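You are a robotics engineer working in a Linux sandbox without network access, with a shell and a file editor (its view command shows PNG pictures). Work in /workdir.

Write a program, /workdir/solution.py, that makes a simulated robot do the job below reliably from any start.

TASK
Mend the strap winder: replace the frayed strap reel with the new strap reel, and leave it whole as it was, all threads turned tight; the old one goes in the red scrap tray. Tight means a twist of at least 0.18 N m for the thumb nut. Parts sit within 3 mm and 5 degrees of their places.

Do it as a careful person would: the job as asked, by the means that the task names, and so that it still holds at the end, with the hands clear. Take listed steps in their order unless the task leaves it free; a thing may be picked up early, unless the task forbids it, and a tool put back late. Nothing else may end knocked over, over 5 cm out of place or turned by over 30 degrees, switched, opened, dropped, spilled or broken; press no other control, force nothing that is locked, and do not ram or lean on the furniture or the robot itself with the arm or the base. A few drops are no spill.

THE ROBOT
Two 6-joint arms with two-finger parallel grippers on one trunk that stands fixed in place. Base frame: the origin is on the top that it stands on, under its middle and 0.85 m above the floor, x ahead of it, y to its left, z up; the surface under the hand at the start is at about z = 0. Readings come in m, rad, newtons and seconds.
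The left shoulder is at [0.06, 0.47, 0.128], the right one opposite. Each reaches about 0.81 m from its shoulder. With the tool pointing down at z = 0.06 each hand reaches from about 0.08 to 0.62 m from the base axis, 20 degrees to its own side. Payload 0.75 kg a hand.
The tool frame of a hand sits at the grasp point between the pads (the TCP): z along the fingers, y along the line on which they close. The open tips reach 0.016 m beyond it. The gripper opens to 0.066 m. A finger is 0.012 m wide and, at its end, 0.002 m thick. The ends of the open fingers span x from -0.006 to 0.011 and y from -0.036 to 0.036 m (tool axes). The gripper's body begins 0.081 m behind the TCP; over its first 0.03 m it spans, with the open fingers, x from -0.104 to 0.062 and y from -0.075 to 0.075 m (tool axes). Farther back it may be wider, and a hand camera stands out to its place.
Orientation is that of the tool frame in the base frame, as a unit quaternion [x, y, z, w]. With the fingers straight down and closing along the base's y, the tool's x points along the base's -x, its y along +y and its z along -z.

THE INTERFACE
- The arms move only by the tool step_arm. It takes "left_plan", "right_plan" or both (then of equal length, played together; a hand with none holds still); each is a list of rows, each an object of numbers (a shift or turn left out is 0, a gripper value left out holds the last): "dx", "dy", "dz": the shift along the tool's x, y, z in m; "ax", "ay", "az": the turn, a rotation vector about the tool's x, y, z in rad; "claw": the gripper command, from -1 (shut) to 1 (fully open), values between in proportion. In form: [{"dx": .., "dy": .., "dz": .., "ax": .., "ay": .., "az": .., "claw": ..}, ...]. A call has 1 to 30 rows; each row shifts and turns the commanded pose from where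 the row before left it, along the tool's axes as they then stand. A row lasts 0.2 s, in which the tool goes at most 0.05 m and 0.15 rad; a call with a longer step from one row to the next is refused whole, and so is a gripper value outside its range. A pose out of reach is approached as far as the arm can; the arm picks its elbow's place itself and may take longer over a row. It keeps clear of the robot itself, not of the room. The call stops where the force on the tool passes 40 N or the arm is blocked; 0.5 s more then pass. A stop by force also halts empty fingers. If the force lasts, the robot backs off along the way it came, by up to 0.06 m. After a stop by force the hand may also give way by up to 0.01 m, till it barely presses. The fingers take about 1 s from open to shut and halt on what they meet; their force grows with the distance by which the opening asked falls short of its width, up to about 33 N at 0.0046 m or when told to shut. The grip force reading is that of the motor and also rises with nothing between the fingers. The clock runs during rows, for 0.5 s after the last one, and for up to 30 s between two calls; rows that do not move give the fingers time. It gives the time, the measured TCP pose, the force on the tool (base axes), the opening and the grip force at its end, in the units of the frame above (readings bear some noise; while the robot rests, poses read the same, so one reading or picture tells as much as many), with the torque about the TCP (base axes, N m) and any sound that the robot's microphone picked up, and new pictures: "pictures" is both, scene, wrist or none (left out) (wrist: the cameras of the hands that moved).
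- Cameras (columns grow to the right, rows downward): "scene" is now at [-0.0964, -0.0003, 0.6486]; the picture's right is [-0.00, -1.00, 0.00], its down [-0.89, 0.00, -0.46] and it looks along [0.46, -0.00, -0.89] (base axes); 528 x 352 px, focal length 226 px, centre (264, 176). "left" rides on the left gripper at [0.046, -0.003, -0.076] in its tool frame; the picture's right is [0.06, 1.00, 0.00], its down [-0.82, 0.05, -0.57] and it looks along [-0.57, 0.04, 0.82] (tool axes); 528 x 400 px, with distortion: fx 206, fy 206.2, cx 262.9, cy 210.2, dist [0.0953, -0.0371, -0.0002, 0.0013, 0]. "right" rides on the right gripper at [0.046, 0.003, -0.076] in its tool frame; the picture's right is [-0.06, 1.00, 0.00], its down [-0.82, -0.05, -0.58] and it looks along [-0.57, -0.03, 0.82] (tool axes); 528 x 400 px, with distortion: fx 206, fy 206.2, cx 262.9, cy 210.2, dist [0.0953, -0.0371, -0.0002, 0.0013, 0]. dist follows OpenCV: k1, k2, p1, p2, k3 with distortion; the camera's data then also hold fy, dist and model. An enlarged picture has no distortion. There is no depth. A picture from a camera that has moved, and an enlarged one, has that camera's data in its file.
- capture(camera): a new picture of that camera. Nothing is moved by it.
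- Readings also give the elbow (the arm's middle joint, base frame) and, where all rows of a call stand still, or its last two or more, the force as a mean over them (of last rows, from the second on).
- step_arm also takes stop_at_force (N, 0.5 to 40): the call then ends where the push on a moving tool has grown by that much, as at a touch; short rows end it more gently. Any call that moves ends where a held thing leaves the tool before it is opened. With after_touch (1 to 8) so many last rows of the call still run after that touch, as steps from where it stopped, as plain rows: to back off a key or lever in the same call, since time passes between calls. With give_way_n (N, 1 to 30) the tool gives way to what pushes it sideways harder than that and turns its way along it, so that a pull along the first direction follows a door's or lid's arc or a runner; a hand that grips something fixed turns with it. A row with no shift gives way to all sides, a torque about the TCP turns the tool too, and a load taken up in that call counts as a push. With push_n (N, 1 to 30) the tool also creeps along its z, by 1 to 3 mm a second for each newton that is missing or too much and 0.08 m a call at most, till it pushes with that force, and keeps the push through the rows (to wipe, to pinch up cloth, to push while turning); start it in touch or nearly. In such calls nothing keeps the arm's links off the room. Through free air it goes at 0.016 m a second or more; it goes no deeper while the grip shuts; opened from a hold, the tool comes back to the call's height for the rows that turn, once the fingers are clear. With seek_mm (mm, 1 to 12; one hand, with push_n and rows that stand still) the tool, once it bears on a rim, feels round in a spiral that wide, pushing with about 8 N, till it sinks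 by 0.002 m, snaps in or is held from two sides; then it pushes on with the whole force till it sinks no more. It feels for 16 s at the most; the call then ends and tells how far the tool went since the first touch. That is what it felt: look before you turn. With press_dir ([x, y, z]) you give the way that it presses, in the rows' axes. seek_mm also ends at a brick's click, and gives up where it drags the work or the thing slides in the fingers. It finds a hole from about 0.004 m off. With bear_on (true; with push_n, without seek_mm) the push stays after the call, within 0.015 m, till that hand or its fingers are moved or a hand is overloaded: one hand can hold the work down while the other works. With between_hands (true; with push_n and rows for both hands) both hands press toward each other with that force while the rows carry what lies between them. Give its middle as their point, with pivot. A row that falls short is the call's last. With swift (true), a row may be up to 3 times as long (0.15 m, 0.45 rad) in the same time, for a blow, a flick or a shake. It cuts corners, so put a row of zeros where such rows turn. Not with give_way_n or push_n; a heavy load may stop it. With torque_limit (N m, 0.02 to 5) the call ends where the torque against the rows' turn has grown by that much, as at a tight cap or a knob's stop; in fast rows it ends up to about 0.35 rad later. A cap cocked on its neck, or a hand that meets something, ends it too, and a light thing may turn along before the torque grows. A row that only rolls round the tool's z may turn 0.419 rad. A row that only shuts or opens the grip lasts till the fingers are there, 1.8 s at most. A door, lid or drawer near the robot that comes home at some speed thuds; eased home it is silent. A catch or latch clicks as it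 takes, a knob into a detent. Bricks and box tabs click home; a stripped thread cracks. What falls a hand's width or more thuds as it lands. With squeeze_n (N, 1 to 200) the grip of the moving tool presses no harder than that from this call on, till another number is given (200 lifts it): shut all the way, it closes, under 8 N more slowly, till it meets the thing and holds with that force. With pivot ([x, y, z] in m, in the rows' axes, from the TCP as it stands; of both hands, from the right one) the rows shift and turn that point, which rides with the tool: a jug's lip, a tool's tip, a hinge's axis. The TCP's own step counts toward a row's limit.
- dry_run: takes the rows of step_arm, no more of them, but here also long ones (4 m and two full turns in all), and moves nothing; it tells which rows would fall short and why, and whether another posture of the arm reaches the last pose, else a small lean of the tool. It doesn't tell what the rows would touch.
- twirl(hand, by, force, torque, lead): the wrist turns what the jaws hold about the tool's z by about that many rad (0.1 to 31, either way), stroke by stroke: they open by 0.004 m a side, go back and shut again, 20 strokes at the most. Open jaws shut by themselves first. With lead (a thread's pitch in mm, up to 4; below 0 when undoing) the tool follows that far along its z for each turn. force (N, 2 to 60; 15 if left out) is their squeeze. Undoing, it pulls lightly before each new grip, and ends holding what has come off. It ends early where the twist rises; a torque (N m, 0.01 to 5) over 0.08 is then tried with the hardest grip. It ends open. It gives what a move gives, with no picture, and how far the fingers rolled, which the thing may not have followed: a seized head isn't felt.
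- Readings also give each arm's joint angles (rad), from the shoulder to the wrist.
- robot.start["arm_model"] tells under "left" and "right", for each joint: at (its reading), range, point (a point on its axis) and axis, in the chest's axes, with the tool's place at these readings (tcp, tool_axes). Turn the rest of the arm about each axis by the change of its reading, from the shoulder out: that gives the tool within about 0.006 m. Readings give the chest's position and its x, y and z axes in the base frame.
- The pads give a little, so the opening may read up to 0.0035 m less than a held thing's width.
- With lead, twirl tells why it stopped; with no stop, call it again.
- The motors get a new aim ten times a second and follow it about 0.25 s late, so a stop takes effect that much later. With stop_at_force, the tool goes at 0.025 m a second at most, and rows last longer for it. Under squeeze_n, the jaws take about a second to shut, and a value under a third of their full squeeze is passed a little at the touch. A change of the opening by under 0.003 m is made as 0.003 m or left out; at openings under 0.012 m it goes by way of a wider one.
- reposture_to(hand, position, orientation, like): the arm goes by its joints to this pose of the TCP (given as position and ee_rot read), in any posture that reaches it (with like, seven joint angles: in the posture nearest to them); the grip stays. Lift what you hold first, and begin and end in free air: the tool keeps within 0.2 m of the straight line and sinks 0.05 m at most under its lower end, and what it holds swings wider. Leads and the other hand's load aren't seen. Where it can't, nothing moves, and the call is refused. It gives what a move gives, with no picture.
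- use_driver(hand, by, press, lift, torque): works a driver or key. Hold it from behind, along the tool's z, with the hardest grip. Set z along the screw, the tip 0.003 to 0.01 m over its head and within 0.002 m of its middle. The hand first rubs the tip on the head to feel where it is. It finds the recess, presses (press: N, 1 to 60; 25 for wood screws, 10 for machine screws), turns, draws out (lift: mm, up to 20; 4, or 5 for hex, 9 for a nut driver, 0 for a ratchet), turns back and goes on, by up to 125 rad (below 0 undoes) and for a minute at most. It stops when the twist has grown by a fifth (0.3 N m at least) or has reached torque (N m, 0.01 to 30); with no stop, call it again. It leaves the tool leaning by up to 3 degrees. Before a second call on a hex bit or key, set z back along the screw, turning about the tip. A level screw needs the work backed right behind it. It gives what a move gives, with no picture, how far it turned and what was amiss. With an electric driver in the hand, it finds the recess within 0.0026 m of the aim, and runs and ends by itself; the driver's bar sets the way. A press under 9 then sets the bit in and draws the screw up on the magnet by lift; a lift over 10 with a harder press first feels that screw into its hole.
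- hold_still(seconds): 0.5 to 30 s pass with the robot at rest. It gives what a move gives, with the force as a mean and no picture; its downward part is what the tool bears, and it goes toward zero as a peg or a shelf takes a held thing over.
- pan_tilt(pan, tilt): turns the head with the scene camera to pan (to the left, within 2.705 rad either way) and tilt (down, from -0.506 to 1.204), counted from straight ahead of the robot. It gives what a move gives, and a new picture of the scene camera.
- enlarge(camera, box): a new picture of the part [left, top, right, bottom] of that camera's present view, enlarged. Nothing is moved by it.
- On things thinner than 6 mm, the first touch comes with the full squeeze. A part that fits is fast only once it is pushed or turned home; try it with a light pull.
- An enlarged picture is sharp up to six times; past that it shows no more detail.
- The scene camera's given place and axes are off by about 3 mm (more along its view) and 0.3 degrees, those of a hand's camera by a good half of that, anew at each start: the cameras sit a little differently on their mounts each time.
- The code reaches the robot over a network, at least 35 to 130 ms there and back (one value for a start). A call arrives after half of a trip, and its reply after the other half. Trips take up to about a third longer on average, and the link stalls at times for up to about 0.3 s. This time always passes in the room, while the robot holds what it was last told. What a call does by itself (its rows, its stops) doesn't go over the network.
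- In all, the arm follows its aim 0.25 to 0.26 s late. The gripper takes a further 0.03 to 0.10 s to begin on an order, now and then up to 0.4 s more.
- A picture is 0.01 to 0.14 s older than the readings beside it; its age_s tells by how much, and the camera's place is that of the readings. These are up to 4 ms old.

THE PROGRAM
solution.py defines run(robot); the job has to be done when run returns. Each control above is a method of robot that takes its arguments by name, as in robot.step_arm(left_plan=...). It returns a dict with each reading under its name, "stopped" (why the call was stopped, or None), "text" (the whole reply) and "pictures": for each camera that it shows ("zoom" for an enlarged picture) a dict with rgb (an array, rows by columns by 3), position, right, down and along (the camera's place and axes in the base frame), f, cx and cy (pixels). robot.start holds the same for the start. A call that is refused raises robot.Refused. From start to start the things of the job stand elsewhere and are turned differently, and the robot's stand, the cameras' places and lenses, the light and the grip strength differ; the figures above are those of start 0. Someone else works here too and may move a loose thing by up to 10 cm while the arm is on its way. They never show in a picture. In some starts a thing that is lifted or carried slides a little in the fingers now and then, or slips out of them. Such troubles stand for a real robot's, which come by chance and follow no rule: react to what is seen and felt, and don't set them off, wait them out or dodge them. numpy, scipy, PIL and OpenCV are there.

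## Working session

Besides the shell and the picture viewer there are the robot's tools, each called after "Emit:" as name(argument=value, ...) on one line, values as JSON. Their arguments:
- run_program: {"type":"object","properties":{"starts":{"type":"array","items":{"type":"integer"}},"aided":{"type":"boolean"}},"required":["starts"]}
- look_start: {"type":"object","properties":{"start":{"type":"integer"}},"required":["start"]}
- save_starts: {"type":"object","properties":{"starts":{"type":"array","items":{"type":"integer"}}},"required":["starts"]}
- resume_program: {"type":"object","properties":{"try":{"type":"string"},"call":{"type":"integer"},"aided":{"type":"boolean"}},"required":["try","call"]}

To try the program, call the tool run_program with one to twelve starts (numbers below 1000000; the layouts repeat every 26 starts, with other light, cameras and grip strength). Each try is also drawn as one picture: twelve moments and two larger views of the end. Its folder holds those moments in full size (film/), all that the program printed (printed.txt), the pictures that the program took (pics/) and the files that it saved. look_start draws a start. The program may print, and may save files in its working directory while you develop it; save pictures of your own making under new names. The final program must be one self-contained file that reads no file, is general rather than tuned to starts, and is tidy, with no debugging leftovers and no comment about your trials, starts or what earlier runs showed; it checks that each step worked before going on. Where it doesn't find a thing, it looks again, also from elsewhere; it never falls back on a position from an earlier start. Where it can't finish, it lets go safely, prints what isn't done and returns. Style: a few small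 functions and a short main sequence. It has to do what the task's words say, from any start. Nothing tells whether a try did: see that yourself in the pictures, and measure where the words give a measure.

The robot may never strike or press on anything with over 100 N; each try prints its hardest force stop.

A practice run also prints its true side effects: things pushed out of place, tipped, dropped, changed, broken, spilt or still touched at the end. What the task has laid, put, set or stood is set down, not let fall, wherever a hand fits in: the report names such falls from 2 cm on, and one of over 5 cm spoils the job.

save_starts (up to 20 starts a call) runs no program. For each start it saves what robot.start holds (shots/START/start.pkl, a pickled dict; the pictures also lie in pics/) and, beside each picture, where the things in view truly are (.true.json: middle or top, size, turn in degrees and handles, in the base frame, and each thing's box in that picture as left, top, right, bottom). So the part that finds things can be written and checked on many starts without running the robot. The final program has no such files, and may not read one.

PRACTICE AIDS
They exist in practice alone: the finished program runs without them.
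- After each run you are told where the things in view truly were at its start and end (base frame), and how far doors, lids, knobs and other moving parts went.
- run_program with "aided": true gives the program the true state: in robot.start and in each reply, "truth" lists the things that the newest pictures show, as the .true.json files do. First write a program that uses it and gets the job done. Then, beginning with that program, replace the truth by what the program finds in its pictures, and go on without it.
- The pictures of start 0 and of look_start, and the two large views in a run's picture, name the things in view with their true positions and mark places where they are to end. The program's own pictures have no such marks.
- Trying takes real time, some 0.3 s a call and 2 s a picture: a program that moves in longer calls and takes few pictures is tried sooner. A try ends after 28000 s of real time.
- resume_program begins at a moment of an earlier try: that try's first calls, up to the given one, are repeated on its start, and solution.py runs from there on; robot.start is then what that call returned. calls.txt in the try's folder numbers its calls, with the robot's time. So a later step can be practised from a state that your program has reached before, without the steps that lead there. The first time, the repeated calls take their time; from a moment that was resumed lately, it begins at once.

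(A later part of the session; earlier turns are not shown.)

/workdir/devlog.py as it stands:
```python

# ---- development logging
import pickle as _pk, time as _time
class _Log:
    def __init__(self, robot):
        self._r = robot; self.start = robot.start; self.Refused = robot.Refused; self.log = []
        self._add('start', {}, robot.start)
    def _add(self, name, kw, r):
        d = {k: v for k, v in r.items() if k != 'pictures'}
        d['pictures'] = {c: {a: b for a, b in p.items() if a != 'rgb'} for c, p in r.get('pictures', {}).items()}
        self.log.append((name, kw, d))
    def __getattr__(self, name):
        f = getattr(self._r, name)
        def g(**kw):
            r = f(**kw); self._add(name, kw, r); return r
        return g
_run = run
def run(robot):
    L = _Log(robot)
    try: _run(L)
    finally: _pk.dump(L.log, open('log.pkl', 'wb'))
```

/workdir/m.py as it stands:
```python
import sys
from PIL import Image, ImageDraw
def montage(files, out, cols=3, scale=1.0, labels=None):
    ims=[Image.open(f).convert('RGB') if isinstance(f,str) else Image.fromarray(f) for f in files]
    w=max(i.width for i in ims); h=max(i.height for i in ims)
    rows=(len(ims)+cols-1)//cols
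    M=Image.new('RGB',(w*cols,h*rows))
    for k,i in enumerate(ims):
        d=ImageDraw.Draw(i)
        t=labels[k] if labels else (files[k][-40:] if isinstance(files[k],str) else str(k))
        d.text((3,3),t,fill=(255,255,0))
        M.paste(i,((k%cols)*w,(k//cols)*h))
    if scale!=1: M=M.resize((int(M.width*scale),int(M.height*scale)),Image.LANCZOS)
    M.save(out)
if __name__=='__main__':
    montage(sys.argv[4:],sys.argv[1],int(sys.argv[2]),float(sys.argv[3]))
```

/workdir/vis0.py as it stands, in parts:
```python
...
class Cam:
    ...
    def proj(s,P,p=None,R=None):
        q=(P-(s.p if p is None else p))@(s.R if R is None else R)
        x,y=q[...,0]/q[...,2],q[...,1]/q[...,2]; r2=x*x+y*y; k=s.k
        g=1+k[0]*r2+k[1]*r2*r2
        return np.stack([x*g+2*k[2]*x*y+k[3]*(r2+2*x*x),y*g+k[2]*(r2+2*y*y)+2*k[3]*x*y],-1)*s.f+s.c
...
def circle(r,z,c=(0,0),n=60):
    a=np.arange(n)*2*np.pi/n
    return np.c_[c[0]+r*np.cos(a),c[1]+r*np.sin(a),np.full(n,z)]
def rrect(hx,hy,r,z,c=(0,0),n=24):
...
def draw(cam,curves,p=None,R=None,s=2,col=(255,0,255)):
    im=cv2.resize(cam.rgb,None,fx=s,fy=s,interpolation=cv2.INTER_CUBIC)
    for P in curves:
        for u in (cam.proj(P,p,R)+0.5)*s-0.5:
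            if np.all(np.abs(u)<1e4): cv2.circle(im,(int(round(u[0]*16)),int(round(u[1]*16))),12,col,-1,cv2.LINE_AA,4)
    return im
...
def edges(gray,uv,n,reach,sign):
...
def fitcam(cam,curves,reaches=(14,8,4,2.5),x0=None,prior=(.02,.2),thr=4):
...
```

View /workdir/v/a.png

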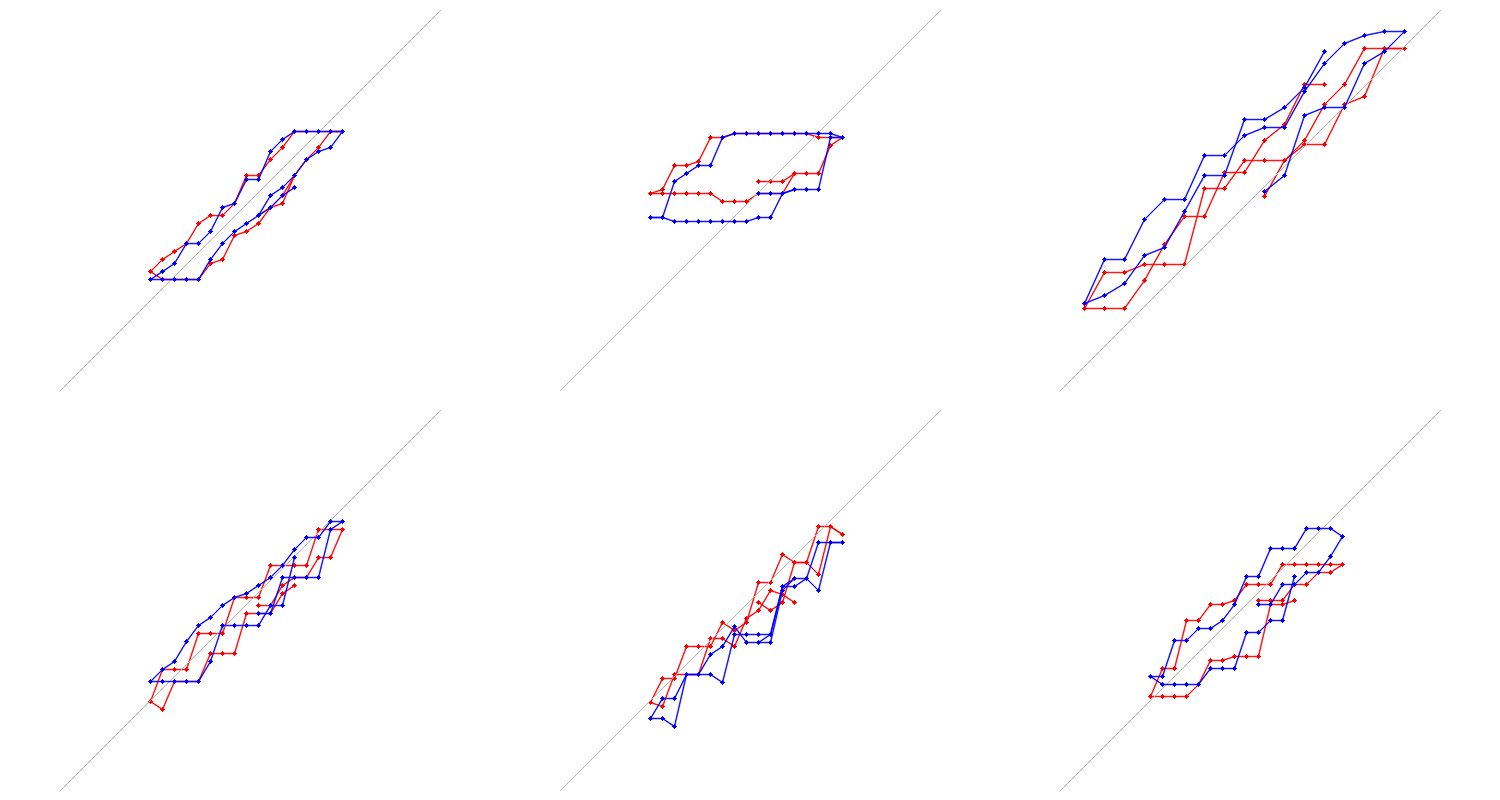

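```bash
cd /workdir; { sed -n '1,/^def draw/p' vis0.py | head -n -1; sed -n '/^def normals/,$p' vis0.py; } > xlib.py; cat >> xlib.py <<'E'
DOWN=np.diag([-1.,1,-1]); UP=np.array([0,0,1.])
def Rz(a): return Rot.from_rotvec([0,0,a]).as_matrix()
class Hand:
    def __init__(s,robot,side):
        s.robot=robot; s.side=side; s.r=robot.start; s.dp=np.zeros(3); s.dR=np.eye(3)
    def read(s): return np.array(s.r[s.side+'_position']),Rot.from_quat(s.r[s.side+'_ee_rot']).as_matrix()
    def pose(s):
        p,R=s.read(); return p+s.dp,s.dR@R
    def show(s,n):
        p,R=s.pose(); r=s.r
        extra=[l for l in r['text'].split('\n') if not l.startswith(('left_','right_','chest','head','t:','left joints','right joints'))]
        print(n,p,np.degrees(Rot.from_matrix(R@DOWN.T).as_rotvec()).round(1),'F',r[s.side+'_ft_force'],'M',r[s.side+'_moment'],'gap',r[s.side+'_finger_gap'],r[s.side+'_grip_force'],r['stopped'] or '',extra or '')
    def step(s,rows,**kw):
        s.r=s.robot.step_arm(**{s.side+'_plan':rows},**kw); return s.r
    def move(s,p2,R2,step=0.03,gain=1,**kw):
        p,R=s.read(); dp=(p2-s.dp-p)*gain; rv=Rot.from_matrix(R.T@s.dR.T@R2).as_rotvec()*gain
        n=int(max(1,np.ceil(np.linalg.norm(dp)/step),np.ceil(np.linalg.norm(rv)/0.12))); out=[]
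        for i in range(n):
            d=(R@Rot.from_rotvec(rv*i/n).as_matrix()).T@dp/n
            out.append(dict(zip(('dx','dy','dz','ax','ay','az'),map(float,np.r_[d,rv/n]))))
        return s.step(out,**kw)
    def settle(s,p2,R2,tol=.001,n=6):
        s.move(p2,R2)
        for i in range(n):
            e=p2-s.pose()[0]
            if np.linalg.norm(e[:2])<tol and abs(e[2])<3*tol: break
            s.move(p2,R2,gain=.7)
    def calib(s,curves,quiet=False):
        pic=s.robot.capture(camera=s.side)['pictures'][s.side]; c=Cam(pic); p,R=s.read()
        x0=np.r_[p+s.dp+s.dR@(c.p-p)-c.p,Rot.from_matrix(s.dR).as_rotvec()]
        x,(pc,Rc),obs,res=fitcam(c,curves,reaches=(24,16,12,8,4,2.5) if not s.dp.any() else (8,4,2.5),thr=8,x0=x0)
        s.dR=Rc@c.R.T; s.dp=pc+s.dR@(p-c.p)-p
        print('calib',s.dp*1000,np.degrees(x[3:]).round(2),np.median(abs(res)).round(2))
E
cat > e4.py <<'E'
def run(robot):
    T={t['name']:t for t in robot.start['truth']}
    nut=np.array(T['thumb nut']['centre']); cc=T['winder cover']['centre']
    H=Hand(robot,'right'); L=Hand(robot,'left')
    L.move(np.array([.25,.33,.25]),DOWN)
    cur=[(rrect(.056,.075,.008,.055,cc[:2]),-1),(circle(.0165,.085,nut[:2]),1)]
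    H.settle(nut+[0,-.01,.08],DOWN); H.calib(cur)
    for a in [0.8,1.6,-0.8,-1.6,0]:
        H.settle(nut+[0,-.0,.06],Rz(a)@DOWN); H.calib(cur)
    H.settle(nut+[0,0,.035],DOWN); H.calib(cur); H.show('over')
    H.settle(nut+[0,0,.02],DOWN); H.show('over')
    H.settle(nut+[0,0,.008],DOWN); H.show('at'); H.calib(cur)
    robot.enlarge(camera='scene',box=[220,170,290,240])
    for k in range(4):
        H.r=robot.twirl(hand='right',by=-12,lead=-2,force=20); H.show('twirl'); print(H.r['truth'][:3] if 'truth' in H.r else None)
        r=robot.capture(camera='right'); print([t for t in r['truth'] if 'nut' in t['name']])
        if H.r['right_finger_gap']<0.036: break
E
cat xlib.py e4.py devlog.py > solution.py
```

```text
(no output)
```

Emit:
run_program(starts=[16], aided=true)

```text
start 16: the program ran to its end; ended at 201 s after 57 calls; force stops 0; side effects: winder nut is still touched; picture: runs/007_start16/film.png
truly, at the start (base frame, m): new strap reel middle [0.36, -0.204, 0.027], turned -36.0 degrees; winder cover middle [0.363, -0.03, 0.056], turned -90.0 degrees; thumb nut middle [0.363, -0.011, 0.076], turned -90.0 degrees; red scrap tray top [0.395, 0.17, 0.013], turned -90.0 degrees; stain spray trigger middle [0.503, 0.153, 0.183], turned to -0.0 degrees (shut 0.0, open 18.0); scrap tray middle [0.395, 0.17, 0.02], turned -90.0 degrees; winder case middle [0.363, -0.03, 0.045], turned -90.0 degrees; stain spray middle [0.535, 0.158, 0.118], turned -170.0 degrees; winder board middle [0.333, -0.03, 0.012], turned -90.0 degrees; rechargeable battery middle [0.498, -0.16, 0.025], turned -90.0 degrees; rechargeable battery middle [0.498, -0.22, 0.025], turned -90.0 degrees; rechargeable battery middle [0.51, -0.19, 0.025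], turned -90.0 degrees; rechargeable battery middle [0.51, -0.13, 0.025], turned -90.0 degrees; grater drum middle [0.38, -0.43, 0.135], turned to 0.0 degrees (shut 0.0, open 360.0); soap flaker crank middle [0.293, -0.43, 0.098], turned to 0.0 degrees (shut 0.0, open 360.0); sprayer pump handle middle [0.63, 0.02, 0.241], slid to 0.0 (shut 0.0, open 0.09)
truly, at the end (base frame, m): new strap reel middle [0.36, -0.204, 0.027], turned -36.0 degrees; winder cover middle [0.364, -0.029, 0.056], turned -90.0 degrees; thumb nut middle [0.364, -0.01, 0.077], turned -21.0 degrees; red scrap tray top [0.395, 0.17, 0.013], turned -90.0 degrees; winder case middle [0.364, -0.029, 0.045], turned -90.0 degrees; winder board middle [0.333, -0.03, 0.012], turned -90.0 degrees; rechargeable battery middle [0.51, -0.13, 0.025], turned -90.0 degrees; rechargeable battery middle [0.498, -0.16, 0.025], turned -90.0 degrees; scrap tray middle [0.395, 0.17, 0.02], turned -90.0 degrees; rechargeable battery middle [0.51, -0.19, 0.025], turned -90.0 degrees; rechargeable battery middle [0.498, -0.22, 0.025], turned -90.0 degrees; stain spray trigger middle [0.503, 0.153, 0.183], turned to -0.0 degrees (shut 0.0, open 18.0); stain spray middle [0.535, 0.158, 0.118], turned -170.0 degrees; pressure sprayer middle [0.63, 0.013, 0.105], turned 90.0 degrees; sprayer trigger button middle [0.63, -0.038, 0.21], slid to -0.0 (shut 0.0, open 0.004); strap winder leaflet middle [0.474, 0.478, 0.133], turned -90.0 degrees
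truly, parts that move: stain spray trigger turns from 0 (shut) to 18 (open) degrees: -0 at the start, -0 to -0 on the way, -0 at the end; grater drum turns from 0 (shut) to 360 (open) degrees: 0 at the start, 0 to 0 on the way, 0 at the end; soap flaker crank turns from 0 (shut) to 360 (open) degrees: 0 at the start, 0 to 0 on the way, 0 at the end; sprayer pump handle slides from 0 (shut) to 90 (open) mm: 0 at the start, 0 to 0 on the way, 0 at the end; flake drawer slides from 0 (shut) to 80 (open) mm: 0 at the start, 0 to 0 on the way, 0 at the end; sprayer trigger button slides from 0 (shut) to 4 (open) mm: -0 at the start, -0 to -0 on the way, -0 at the end; first charger contact slides from 0 (shut) to 4 (open) mm: -0 at the start, -0 to -0 on the way, -0 at the end
0.1  0.1  0.4] F [-0.5, -0.8, 0.2] M [-0.1, -0.01, -0.03] gap 0.0661 0.1  
calib [ 5.3867 -6.0182 -0.9198] [-2.63 -0.56 -2.06] 0.15
twirl [ 0.3665 -0.0109  0.0791] [   0.1   -1.6 -130.1] F [-0.3, 0.0, -0.5] M [0.04, -0.03, -0.02] gap 0.0661 0.0  ['fingers rolled: -6.842', 'strokes: 5']
[{'name': 'new strap reel', 'centre': [0.36, -0.204, 0.027], 'size': [0.09, 0.09, 0.036], 'yaw': -36.0, 'tilt': 0, 'foot_top_z': [0.009, 0.045]}, {'name': 'winder cover', 'centre': [0.363, -0.03, 0.056], 'size': [0.15, 0.112, 0.022], 'yaw': -90.0, 'tilt': 0, 'foot_top_z': [0.045, 0.067]}, {'name': 'thumb nut', 'centre': [0.363, -0.011, 0.077], 'size': [0.034, 0.034, 0.018], 'yaw': -75.0, 'tilt': 0, 'foot_top_z': [0.068, 0.086]}]
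[{'name': 'thumb nut', 'centre': [0.363, -0.011, 0.077], 'size': [0.034, 0.034, 0.018], 'yaw': -75.0, 'tilt': 0, 'foot_top_z': [0.068, 0.086]}]
twirl [ 0.3661 -0.0092  0.0745] [-0.4  0.3 75.6] F [1.0, 1.7, 1.0] M [-0.03, 0.0, 0.01] gap 0.0661 0.2 it turns too hard, or the strokes slip, at about 1.75 N m ['fingers rolled: -0.436', 'strokes: 2', 'stopped: it turns too hard, or the strokes slip, at about 1.75 N m']
[{'name': 'new strap reel', 'centre': [0.36, -0.204, 0.027], 'size': [0.09, 0.09, 0.036], 'yaw': -36.0, 'tilt': 0, 'foot_top_z': [0.009, 0.045]}, {'name': 'winder cover', 'centre': [0.363, -0.029, 0.056], 'size': [0.15, 0.112, 0.022], 'yaw': -89.0, 'tilt': 0, 'foot_top_z': [0.045, 0.067]}, {'name': 'thumb nut', 'centre': [0.363, -0.011, 0.077], 'size': [0.034, 0.034, 0.018], 'yaw': -75.0, 'tilt': 0, 'foot_top_z': [0.068, 0.086]}]
[{'name': 'thumb nut', 'centre': [0.363, -0.011, 0.077], 'size': [0.034, 0.034, 0.018], 'yaw': -75.0, 'tilt': 0, 'foot_top_z': [0.068, 0.086]}]
twirl [ 0.3608 -0.0267  0.0834] [ 0.2  2.3 69. ] F [-1.1, -1.6, 1.5] M [0.06, -0.01, 0.01] gap 0.0246 33.0 the grip shut on nothing ['fingers rolled: -0.803', 'strokes: 2', 'stopped: the grip shut on nothing']
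[{'name': 'new strap reel', 'centre': [0.36, -0.204, 0.027], 'size': [0.09, 0.09, 0.036], 'yaw': -36.0, 'tilt': 0, 'foot_top_z': [0.009, 0.045]}, {'name': 'winder cover', 'centre': [0.364, -0.029, 0.056], 'size': [0.15, 0.112, 0.022], 'yaw': -90.0, 'tilt': 0, 'foot_top_z': [0.045, 0.067]}, {'name': 'thumb nut', 'centre': [0.364, -0.01, 0.077], 'size': [0.034, 0.034, 0.018], 'yaw': -21.0, 'tilt': 0, 'foot_top_z': [0.068, 0.086]}]
[{'name': 'thumb nut', 'centre': [0.364, -0.01, 0.077], 'size': [0.034, 0.034, 0.018], 'yaw': -21.0, 'tilt': 0, 'foot_top_z': [0.068, 0.086]}]
```

```bash
cd /workdir; head -16 runs/007_start16/printed.txt | cut -c1-200; cat runs/007_start16/calls.txt | tail -12; python3 m.py v/a.png 3 1 $(ls runs/007_start16/pics/*.png | tail -n 6)
```

```text
calib [ 6.4116 -6.4586 -0.7493] [-2.79 -0.45 -2.62] 0.14
calib [ 6.7097 -3.437  -1.2185] [-2.72 -0.5  -2.61] 0.12
calib [ 5.0204 -1.1528 -1.6235] [-2.87 -0.73 -2.43] 0.16
calib [ 4.2037 -6.6555 -1.2321] [-2.38 -0.21 -2.22] 0.1
calib [ 1.625  -6.4767 -1.3409] [-2.44 -0.44 -2.47] 0.15
calib [ 5.7794 -6.1907 -1.3294] [-2.57 -0.3  -2.49] 0.13
calib [ 5.6142 -5.7807 -0.8508] [-2.54 -0.48 -2.24] 0.14
over [ 0.3623 -0.0107  0.1115] [-0.  -0.   0.4] F [-3.7, -6.6, -0.5] M [0.02, 0.03, -0.05] gap 0.0661 0.0  
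over [ 0.3623 -0.0107  0.0943] [-0.1  0.1 -0.1] F [-0.5, -0.8, 0.2] M [0.04, 0.02, 0.03] gap 0.0661 0.2  
at [ 0.3631 -0.0114  0.0833] [-0.1  0.1  0.4] F [-0.5, -0.8, 0.2] M [-0.1, -0.01, -0.03] gap 0.0661 0.1  
calib [ 5.3867 -6.0182 -0.9198] [-2.63 -0.56 -2.06] 0.15
twirl [ 0.3665 -0.0109  0.0791] [   0.1   -1.6 -130.1] F [-0.3, 0.0, -0.5] M [0.04, -0.03, -0.02] gap 0.0661 0.0  ['fingers rolled: -6.842', 'strokes: 5']
[{'name': 'new strap reel', 'centre': [0.36, -0.204, 0.027], 'size': [0.09, 0.09, 0.036], 'yaw': -36.0, 'tilt': 0, 'foot_top_z': [0.009, 0.045]}, {'name': 'winder cover', 'centre': [0.363, -0.03, 0.05
[{'name': 'thumb nut', 'centre': [0.363, -0.011, 0.077], 'size': [0.034, 0.034, 0.018], 'yaw': -75.0, 'tilt': 0, 'foot_top_z': [0.068, 0.086]}]
twirl [ 0.3661 -0.0092  0.0745] [-0.4  0.3 75.6] F [1.0, 1.7, 1.0] M [-0.03, 0.0, 0.01] gap 0.0661 0.2 it turns too hard, or the strokes slip, at about 1.75 N m ['fingers rolled: -0.436', 'strokes: 2'
[{'name': 'new strap reel', 'centre': [0.36, -0.204, 0.027], 'size': [0.09, 0.09, 0.036], 'yaw': -36.0, 'tilt': 0, 'foot_top_z': [0.009, 0.045]}, {'name': 'winder cover', 'centre': [0.363, -0.029, 0.0
46 43.4 s step_arm
47 44.3 s step_arm
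48 45.1 s step_arm
49 45.8 s step_arm
50 45.9 s capture
51 46.0 s enlarge
52 119.2 s twirl
53 119.2 s capture
54 156.0 s twirl
55 156.0 s capture
56 201.2 s twirl
57 201.3 s capture
```

View /workdir/v/a.png

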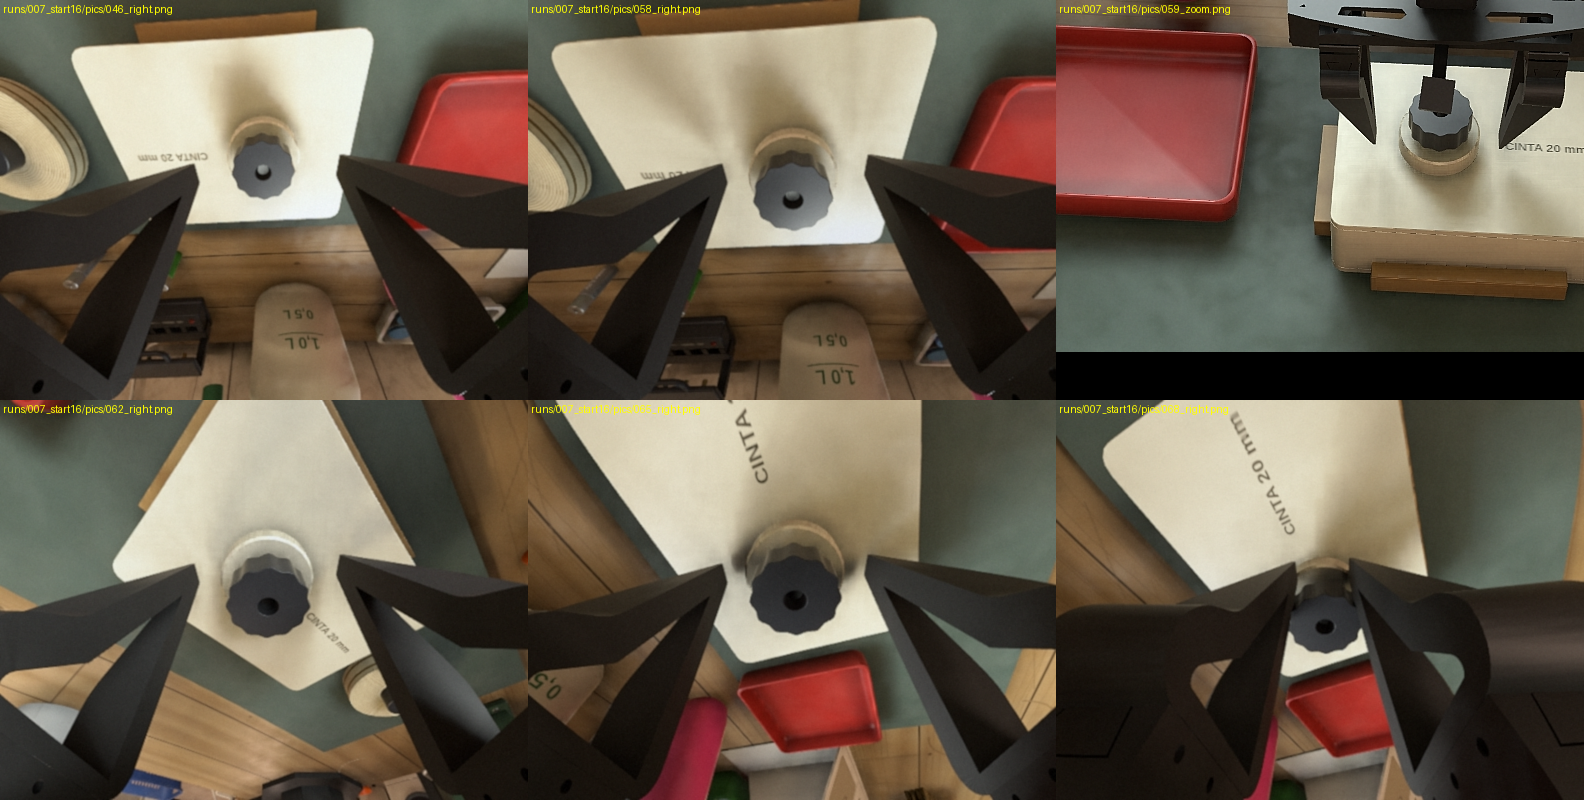

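```bash
cd /workdir; cat > t7.py <<'E'
from kin0 import *
from m import montage
ims=[]
for s,h in [(0,'right'),(16,'right'),(5,'right'),(0,'left')]:
    st=pickle.load(open(f'shots/{s}/start.pkl','rb')); c=Cam(st['pictures'][h]); p,R=pose(st,h)
    print(s,h,(c.p-p)@R,(R.T@c.R).T.ravel(),st[h+'_finger_gap'])
    P=np.array([[x,y,.016] for x in(-.006,0,.011) for y in(-.036,-.033,.033,.036)])@R.T+p
    c.rgb=(255*(c.rgb/255.)**.6).astype(np.uint8)
    im=draw(c,[P],s=5)[140*5:230*5,130*5:410*5]; ims.append(im)
montage(ims[:3],'v/a.png',1)
E
python3 t7.py
```

```text
0 right [ 0.0463  0.0027 -0.0755] [-0.0614  0.9981  0.0012 -0.8164 -0.0495 -0.5753 -0.5742 -0.0362  0.8179] 0.066
16 right [ 0.0465  0.003  -0.0757] [-0.0632  0.998   0.0012 -0.8169 -0.051  -0.5745 -0.5733 -0.0373  0.8185] 0.0661
5 right [ 0.0464  0.0029 -0.0759] [-0.0606  0.9982  0.0016 -0.816  -0.0486 -0.5761 -0.5749 -0.0362  0.8174] 0.066
0 left [ 0.0459 -0.0033 -0.0763] [ 0.0599  0.9982  0.0003 -0.8175  0.0493 -0.5739 -0.5729  0.0341  0.8189] 0.066
```

View /workdir/v/a.png

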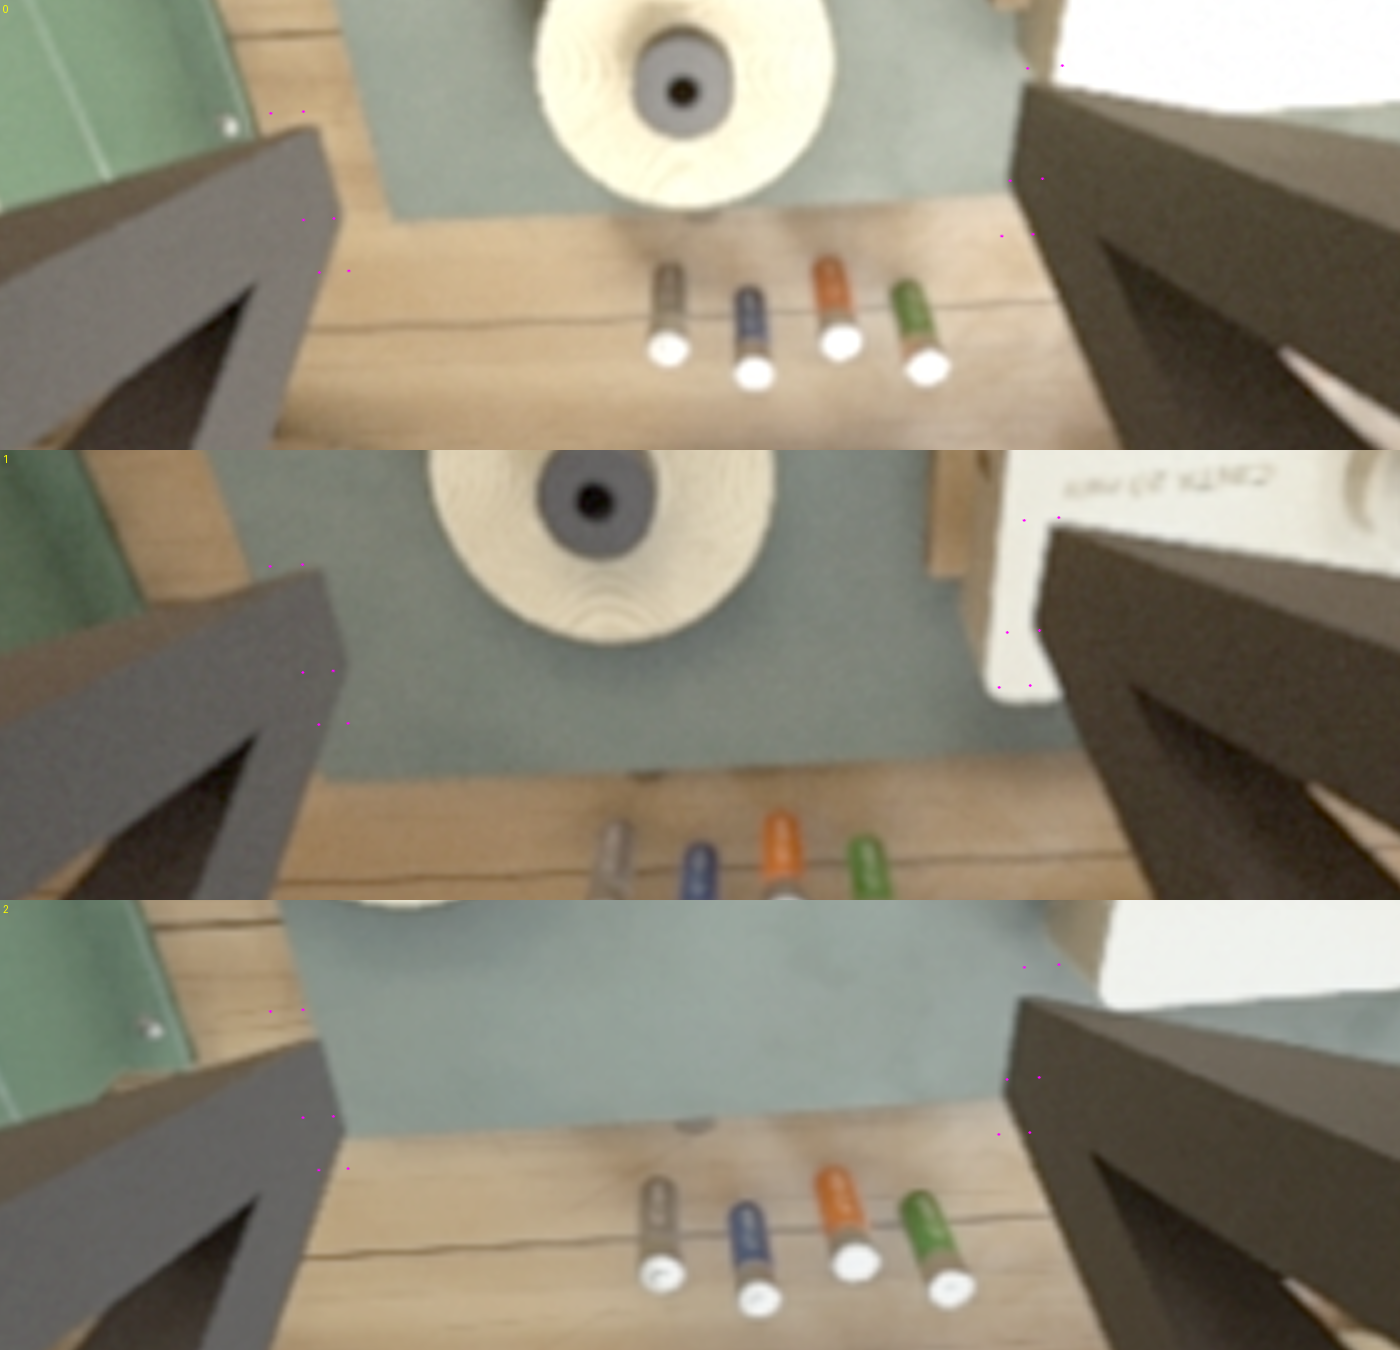

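```bash
cd /workdir; cat > t8.py <<'E'
from kin0 import *
from m import montage
from scipy.sparse import lil_matrix
# finger lines (tool frame, +y finger): A tip corner near camera, B other tip corner, C back along the lower edge, D back along the upper outer edge
def lines(g,sy):
    A=np.array([g[0],g[1],.016]);B=np.array([g[2],g[3],.016]);C=np.array([g[4],g[3],-.024]);A2=np.array([g[5],g[1]+.001,.016]);D=np.array([g[6],.046,-.004])
    t=lambda a,b,lo,hi,n:(a+(b-a)*np.linspace(lo,hi,n)[:,None])*[1,sy,1]
    return [t(A,B,.15,.85,8),t(B,C,.06,.6,14),t(A2,D,.08,.8,10)]
g=np.array([.009,.033,0,.033,-.008,.009,.016])
data=[]
for s in range(26):
    st=pickle.load(open(f'shots/{s}/start.pkl','rb'))
    for h in ['right','left']:
        c=Cam(st['pictures'][h]); p,R=pose(st,h); c.p=(c.p-p)@R; c.R=R.T@c.R; data.append(c)
print(np.mean([c.p for c in data[::2]],0),np.mean([c.p for c in data[1::2]],0))
def nrm(uv,inside):
    t=uv[-1]-uv[0]; t/=np.linalg.norm(t); n=np.array([t[1],-t[0]])
    return np.tile(n if n@(uv[0]-inside)>0 else -n,(len(uv),1))
def observe(c,m,reach):
    gray=gaussian_filter(c.rgb.astype(float),(.7,.7,0)).max(2); out=[]
    for sy in(1,-1):
        ins=c.proj(np.array([.005,.034*sy,.008]),c.p+m)
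        for P in lines(g,sy):
            uv=c.proj(P,c.p+m); n=nrm(uv,ins); e,w=edges(gray,uv,n,reach,1); out.append((e,n,w>4))
    return out
def res(c,g,m,ob):
    L=lines(g,1)+lines(g,-1)
    return np.concatenate([((c.proj(P,c.p+m)-e)*n).sum(1)*k for P,(e,n,k) in zip(L,ob)])
M=np.zeros((52,3))
for reach in (9,7,5,3,2,2):
    OB=[observe(c,m,reach) for c,m in zip(data,M)]
    def f(x):
        M=x[7:].reshape(-1,3); return np.concatenate([res(c,x[:7],m,ob) for c,m,ob in zip(data,M,OB)]+[M.ravel()*100])
    S=lil_matrix((52*64+156,163)); S[:52*64,:7]=1
    for i in range(52): S[64*i:64*i+64,7+3*i:10+3*i]=1
    for i in range(156): S[52*64+i,7+i]=1
    x=least_squares(f,np.r_[g,M.ravel()],jac_sparsity=S,loss='cauchy',f_scale=reach/8,x_scale=.001,max_nfev=30).x
    g=x[:7];M=x[7:].reshape(-1,3); print(reach,g*1000,np.median(abs(f(x))))
print('mean',M.mean(0)*1000,'std',M.std(0)*1000,'R',M[::2].mean(0)*1000,'L',M[1::2].mean(0)*1000,'s16',M[32]*1000,'s0',M[0]*1000,'s3',M[6]*1000)
ims=[]
for i in [0,1,6,32,10,11,20,21]:
    c=data[i]; ims.append(draw(c,lines(g,1)+lines(g,-1),c.p+M[i],s=3)[140*3:260*3,130*3:400*3])
montage(ims,'v/a.png',2,.9)
E
python3 t8.py
```

```text
[ 0.0464  0.0028 -0.0757] [ 0.0465 -0.0027 -0.0762]
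9 [11.576  32.9058 -1.5356 33.07   -8.3379  8.7303 12.0425] 0.30303641570517603
7 [11.6867 33.0404 -1.4237 32.9656 -8.0356  8.8007 12.0238] 0.24023797119011417
5 [11.7173 33.1045 -1.2718 32.8759 -7.8685  8.6905 11.9202] 0.1761276203225144
3 [11.7269 33.0402 -1.4208 32.9343 -7.9031  8.7034 11.9458] 0.14459260790216044
2 [11.7092 33.0337 -1.3733 32.929  -7.9345  8.7291 11.938 ] 0.11708305985762912
2 [11.7043 33.0161 -1.411  32.944  -7.9475  8.7307 11.9337] 0.11001603430681128
mean [ 0.1012 -0.3262  0.0193] std [1.4055 0.7554 1.3101] R [ 0.2355 -0.4379 -0.2701] L [-0.0331 -0.2144  0.3086] s16 [-2.1096 -1.9516  0.5701] s0 [-0.4703 -0.3804 -1.6592] s3 [-2.1199 -0.7618 -0.5025]
```

View /workdir/v/a.png

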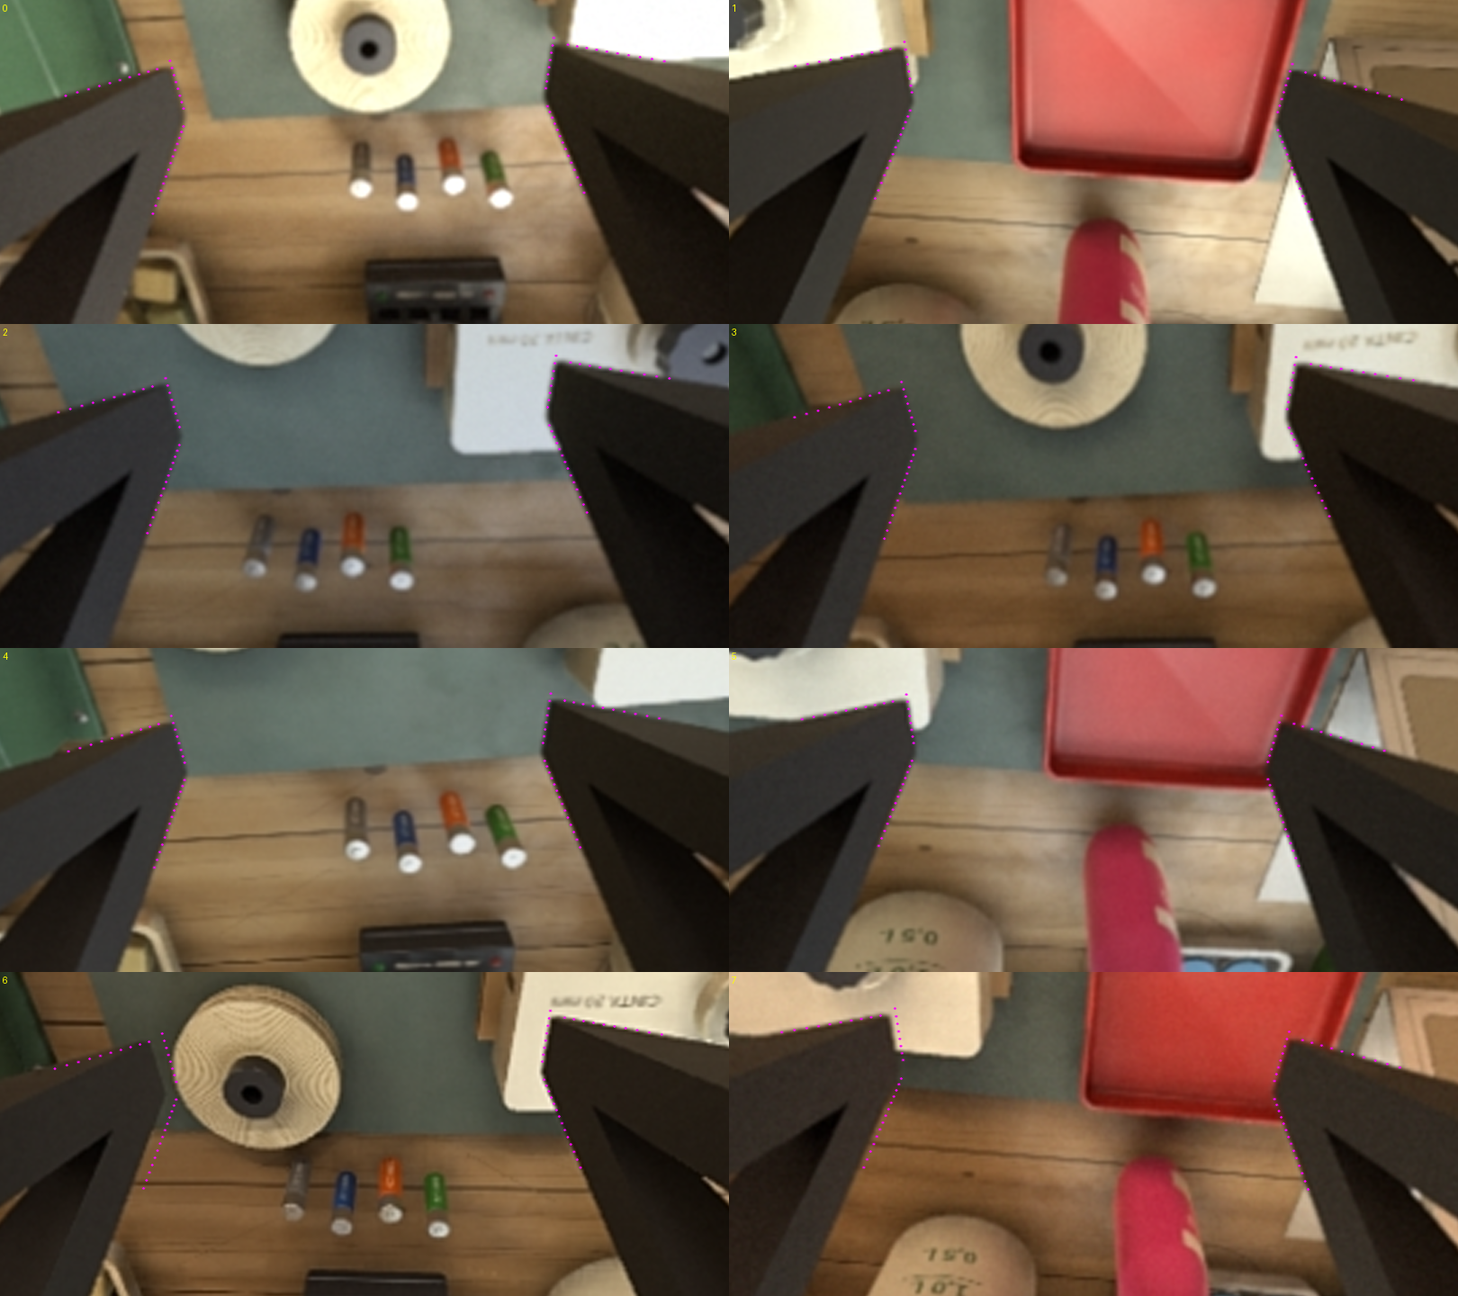

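```bash
cd /workdir; python3 - <<'E'
s=open('xlib.py').read()
s=s.replace("s.dR=np.eye(3)\n","s.dR=np.eye(3); s.m=np.zeros(3)\n")
s=s.replace("c=Cam(pic); p,R=s.read()\n","c=Cam(pic); p,R=s.read(); c.p=c.p+R@s.m\n")
s+='''
    def mount(s):
        c=Cam(s.robot.capture(camera=s.side)['pictures'][s.side]); p,R=s.read(); c.p=(c.p-p)@R; c.R=R.T@c.R
        gray=gaussian_filter(c.rgb.astype(float),(.7,.7,0)).max(2); m=np.zeros(3)
        t=lambda a,b,lo,hi,n:np.array(a)+(np.array(b)-a)*np.linspace(lo,hi,n)[:,None]
        Ls=[(P*[1,sy,1],np.array([.005,.034*sy,.008])) for sy in(1,-1) for P in (t([.0087,.033,.016],[-.0014,.033,.016],.1,.8,8),t([-.0014,.033,.016],[-.0079,.033,-.024],.06,.6,14),t([.0087,.034,.016],[.0119,.046,-.004],.08,.8,10))]
        for reach in (8,6,4,2,2):
            ob=[]
            for P,ins in Ls:
                uv=c.proj(P,c.p+m); d=uv[-1]-uv[0]; n=np.array([d[1],-d[0]])/np.linalg.norm(d); n=np.tile(n*np.sign(n@(uv[0]-c.proj(ins,c.p+m))),(len(P),1))
                e,w=edges(gray,uv,n,reach,1); ob.append((P,e,n,w>4))
            m=least_squares(lambda m:np.concatenate([((c.proj(P,c.p+m)-e)*n).sum(1)*k for P,e,n,k in ob]),m,loss='cauchy',f_scale=reach/8,x_scale=.001).x
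        s.m=m; print('mount',m*1000)
    def q5(s): return s.r[s.side+'_joint angles'][6]
    def roll(s,a,**kw):
        n=int(np.ceil(abs(a)/.41)); return s.step([{'az':a/n}]*n,**kw)
    def claw(s,v,**kw): return s.step([{'claw':v}],**kw)
    def tr(s,name):
        r=s.robot.capture(camera=s.side); print('   truth',[(t['name'][-9:],t['centre'],t['yaw'],t['tilt']) for t in r['truth'] if any(n in t['name'] for n in name) and 'tilt' in t])
'''
open('xlib.py','w').write(s)
E
cat > e4.py <<'E'
def run(robot):
    T={t['name']:t for t in robot.start['truth']}
    nut=np.array(T['thumb nut']['centre']); cc=T['winder cover']['centre']
    H=Hand(robot,'right'); L=Hand(robot,'left')
    L.move(np.array([.25,.33,.25]),DOWN)
    cur=[(rrect(.056,.075,.008,.055,cc[:2]),-1),(circle(.0165,.085,nut[:2]),1)]
    H.settle(nut+[0,-.0,.05],DOWN); H.mount(); H.calib(cur); H.calib(cur)
    H.roll(2.85-H.q5()); R=Rz(-(2.85-.98))@DOWN
    H.settle(nut+[0,0,.025]-R[:,0]*.002,R); H.show('over')
    H.settle(nut+[0,0,.011]-R[:,0]*.002,R); H.show('at')
    for k in range(7):
        H.claw(-1,squeeze_n=25); H.show('grip')
        H.roll(-5.7); H.show('turn')
        H.step([{'dz':-.003}]*3); H.show('pull'); H.tr(['nut','case'])
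        if H.pose()[0][2]>.112: break
        H.step([{'dz':.003}]*2+[{'dz':.002}]);
        H.claw(.5); H.roll(5.7); H.show('back')
E
cat xlib.py e4.py devlog.py > solution.py
```

```text
(no output)
```

Emit:
run_program(starts=[16], aided=true)

```text
start 16: the program ran to its end; ended at 96 s after 67 calls; force stops 0; side effects: none; picture: runs/008_start16/film.png
truly, at the start (base frame, m): new strap reel middle [0.36, -0.204, 0.027], turned -36.0 degrees; winder cover middle [0.363, -0.03, 0.056], turned -90.0 degrees; thumb nut middle [0.363, -0.011, 0.076], turned -90.0 degrees; red scrap tray top [0.395, 0.17, 0.013], turned -90.0 degrees; stain spray trigger middle [0.503, 0.153, 0.183], turned to -0.0 degrees (shut 0.0, open 18.0); scrap tray middle [0.395, 0.17, 0.02], turned -90.0 degrees; winder case middle [0.363, -0.03, 0.045], turned -90.0 degrees; stain spray middle [0.535, 0.158, 0.118], turned -170.0 degrees; winder board middle [0.333, -0.03, 0.012], turned -90.0 degrees; rechargeable battery middle [0.498, -0.16, 0.025], turned -90.0 degrees; rechargeable battery middle [0.498, -0.22, 0.025], turned -90.0 degrees; rechargeable battery middle [0.51, -0.19, 0.025], turned -90.0 degrees; rechargeable battery middle [0.51, -0.13, 0.025], turned -90.0 degrees; grater drum middle [0.38, -0.43, 0.135], turned to 0.0 degrees (shut 0.0, open 360.0); soap flaker crank middle [0.293, -0.43, 0.098], turned to 0.0 degrees (shut 0.0, open 360.0); sprayer pump handle middle [0.63, 0.02, 0.241], slid to 0.0 (shut 0.0, open 0.09)
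truly, at the end (base frame, m): new strap reel middle [0.36, -0.204, 0.027], turned -36.0 degrees; winder cover middle [0.362, -0.032, 0.056], turned -90.0 degrees; thumb nut middle [0.362, -0.012, 0.083], turned 53.0 degrees; red scrap tray top [0.395, 0.17, 0.013], turned -90.0 degrees; winder case middle [0.362, -0.031, 0.045], turned -90.0 degrees; winder board middle [0.333, -0.03, 0.012], turned -90.0 degrees; rechargeable battery middle [0.51, -0.13, 0.025], turned -90.0 degrees; scrap tray middle [0.395, 0.17, 0.02], turned -90.0 degrees; rechargeable battery middle [0.498, -0.16, 0.025], turned -90.0 degrees; rechargeable battery middle [0.51, -0.19, 0.025], turned -90.0 degrees; stain spray trigger middle [0.503, 0.153, 0.183], turned to -0.0 degrees (shut 0.0, open 18.0); stain spray middle [0.535, 0.158, 0.118], turned -170.0 degrees; rechargeable battery middle [0.498, -0.22, 0.025], turned -90.0 degrees; pressure sprayer middle [0.63, 0.013, 0.105], turned 90.0 degrees; sprayer trigger button middle [0.63, -0.038, 0.21], slid to -0.0 (shut 0.0, open 0.004); sprayer pump handle middle [0.63, 0.02, 0.241], slid to 0.0 (shut 0.0, open 0.09)
truly, parts that move: stain spray trigger turns from 0 (shut) to 18 (open) degrees: -0 at the start, -0 to -0 on the way, -0 at the end; grater drum turns from 0 (shut) to 360 (open) degrees: 0 at the start, 0 to 0 on the way, 0 at the end; soap flaker crank turns from 0 (shut) to 360 (open) degrees: 0 at the start, 0 to 0 on the way, 0 at the end; sprayer pump handle slides from 0 (shut) to 90 (open) mm: 0 at the start, 0 to 0 on the way, 0 at the end; flake drawer slides from 0 (shut) to 80 (open) mm: 0 at the start, 0 to 0 on the way, 0 at the end; sprayer trigger button slides from 0 (shut) to 4 (open) mm: -0 at the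 start, -0 to -0 on the way, -0 at the end
[0.28, -0.01, -0.05] gap 0.0322 21.4  
   truth [('thumb nut', [0.362, -0.013, 0.081], 173.0, 1), ('nder case', [0.362, -0.031, 0.046], -90.0, 1)]
back [ 0.3624 -0.013   0.0892] [  -0.3    0.1 -106.4] F [2.5, 4.7, 1.6] M [-0.06, -0.05, 0.06] gap 0.0493 0.1  
grip [ 0.3621 -0.014   0.0893] [  -0.4   -0.  -107.2] F [-0.9, 0.5, -0.1] M [0.05, -0.08, 0.04] gap 0.0325 22.5  
turn [ 0.3614 -0.0126  0.0903] [  -0.3    0.3 -141.5] F [0.1, 0.2, 0.3] M [0.16, 0.19, -0.07] gap 0.0322 21.1  
pull [ 0.3613 -0.0134  0.0913] [  -0.5   -0.  -141. ] F [-0.6, -0.6, -7.9] M [0.28, 0.01, -0.04] gap 0.0322 21.2  
   truth [('thumb nut', [0.362, -0.013, 0.082], 143.0, 1), ('nder case', [0.362, -0.031, 0.045], -90.0, 1)]
back [ 0.3613 -0.0135  0.0897] [  -0.4    0.1 -106.4] F [0.3, -0.4, -0.8] M [-0.01, 0.0, 0.01] gap 0.0493 0.1  
grip [ 0.3622 -0.014   0.0901] [  -0.4    0.1 -107. ] F [0.2, 0.2, 0.4] M [-0.03, -0.06, 0.05] gap 0.0325 22.6  
turn [ 0.3618 -0.0126  0.0909] [  -0.2    0.4 -141.1] F [1.2, 3.9, 1.4] M [0.07, 0.14, -0.05] gap 0.0322 21.4  
pull [ 0.3612 -0.0136  0.0928] [  -0.7   -0.  -140.9] F [-1.3, -1.3, -8.5] M [0.31, -0.06, -0.08] gap 0.0322 20.7  
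   truth [('thumb nut', [0.362, -0.013, 0.083], 114.0, 1), ('nder case', [0.362, -0.031, 0.046], -90.0, 1)]
back [ 0.3625 -0.0136  0.0894] [  -0.2   -0.  -106.5] F [2.4, 6.0, -0.6] M [-0.04, 0.0, 0.01] gap 0.049 0.0  
grip [ 0.3624 -0.0134  0.0892] [   0.     0.1 -107.3] F [3.0, 4.9, 1.2] M [-0.06, 0.01, -0.02] gap 0.0325 22.7  
turn [ 0.3619 -0.0123  0.0903] [  -0.1    0.1 -141.1] F [0.1, 0.6, -0.6] M [0.24, 0.06, -0.1] gap 0.0322 21.4  
pull [ 0.3612 -0.0141  0.0934] [  -0.7   -0.3 -140.9] F [-1.9, -3.2, -10.7] M [0.23, -0.02, -0.07] gap 0.0322 21.2  
   truth [('thumb nut', [0.362, -0.014, 0.086], 84.0, 1), ('nder case', [0.362, -0.032, 0.047], -90.0, 2)]
back [ 0.3618 -0.013   0.0909] [  -0.3    0.2 -106.5] F [0.8, 3.1, 0.2] M [0.0, -0.01, -0.01] gap 0.049 0.0  
grip [ 0.3622 -0.0141  0.0913] [  -0.5    0.1 -107.1] F [-2.4, -2.6, -0.1] M [0.1, -0.06, 0.05] gap 0.0322 22.3  
turn [ 0.3614 -0.0128  0.0914] [  -0.2   -0.  -141.1] F [2.6, 4.5, 3.7] M [-0.05, 0.06, -0.04] gap 0.0322 22.1  
pull [ 0.3608 -0.0135  0.0954] [  -0.7   -0.3 -140.8] F [-0.8, 0.2, -2.6] M [0.1, -0.09, -0.09] gap 0.0322 21.7  
   truth [('thumb nut', [0.362, -0.013, 0.087], 53.0, 0), ('nder case', [0.362, -0.031, 0.045], -90.0, 0)]
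back [ 0.3602 -0.0152  0.0913] [  -1.    -0.2 -106.3] F [-3.6, -4.1, -1.0] M [0.04, -0.05, 0.08] gap 0.0493 0.0
```

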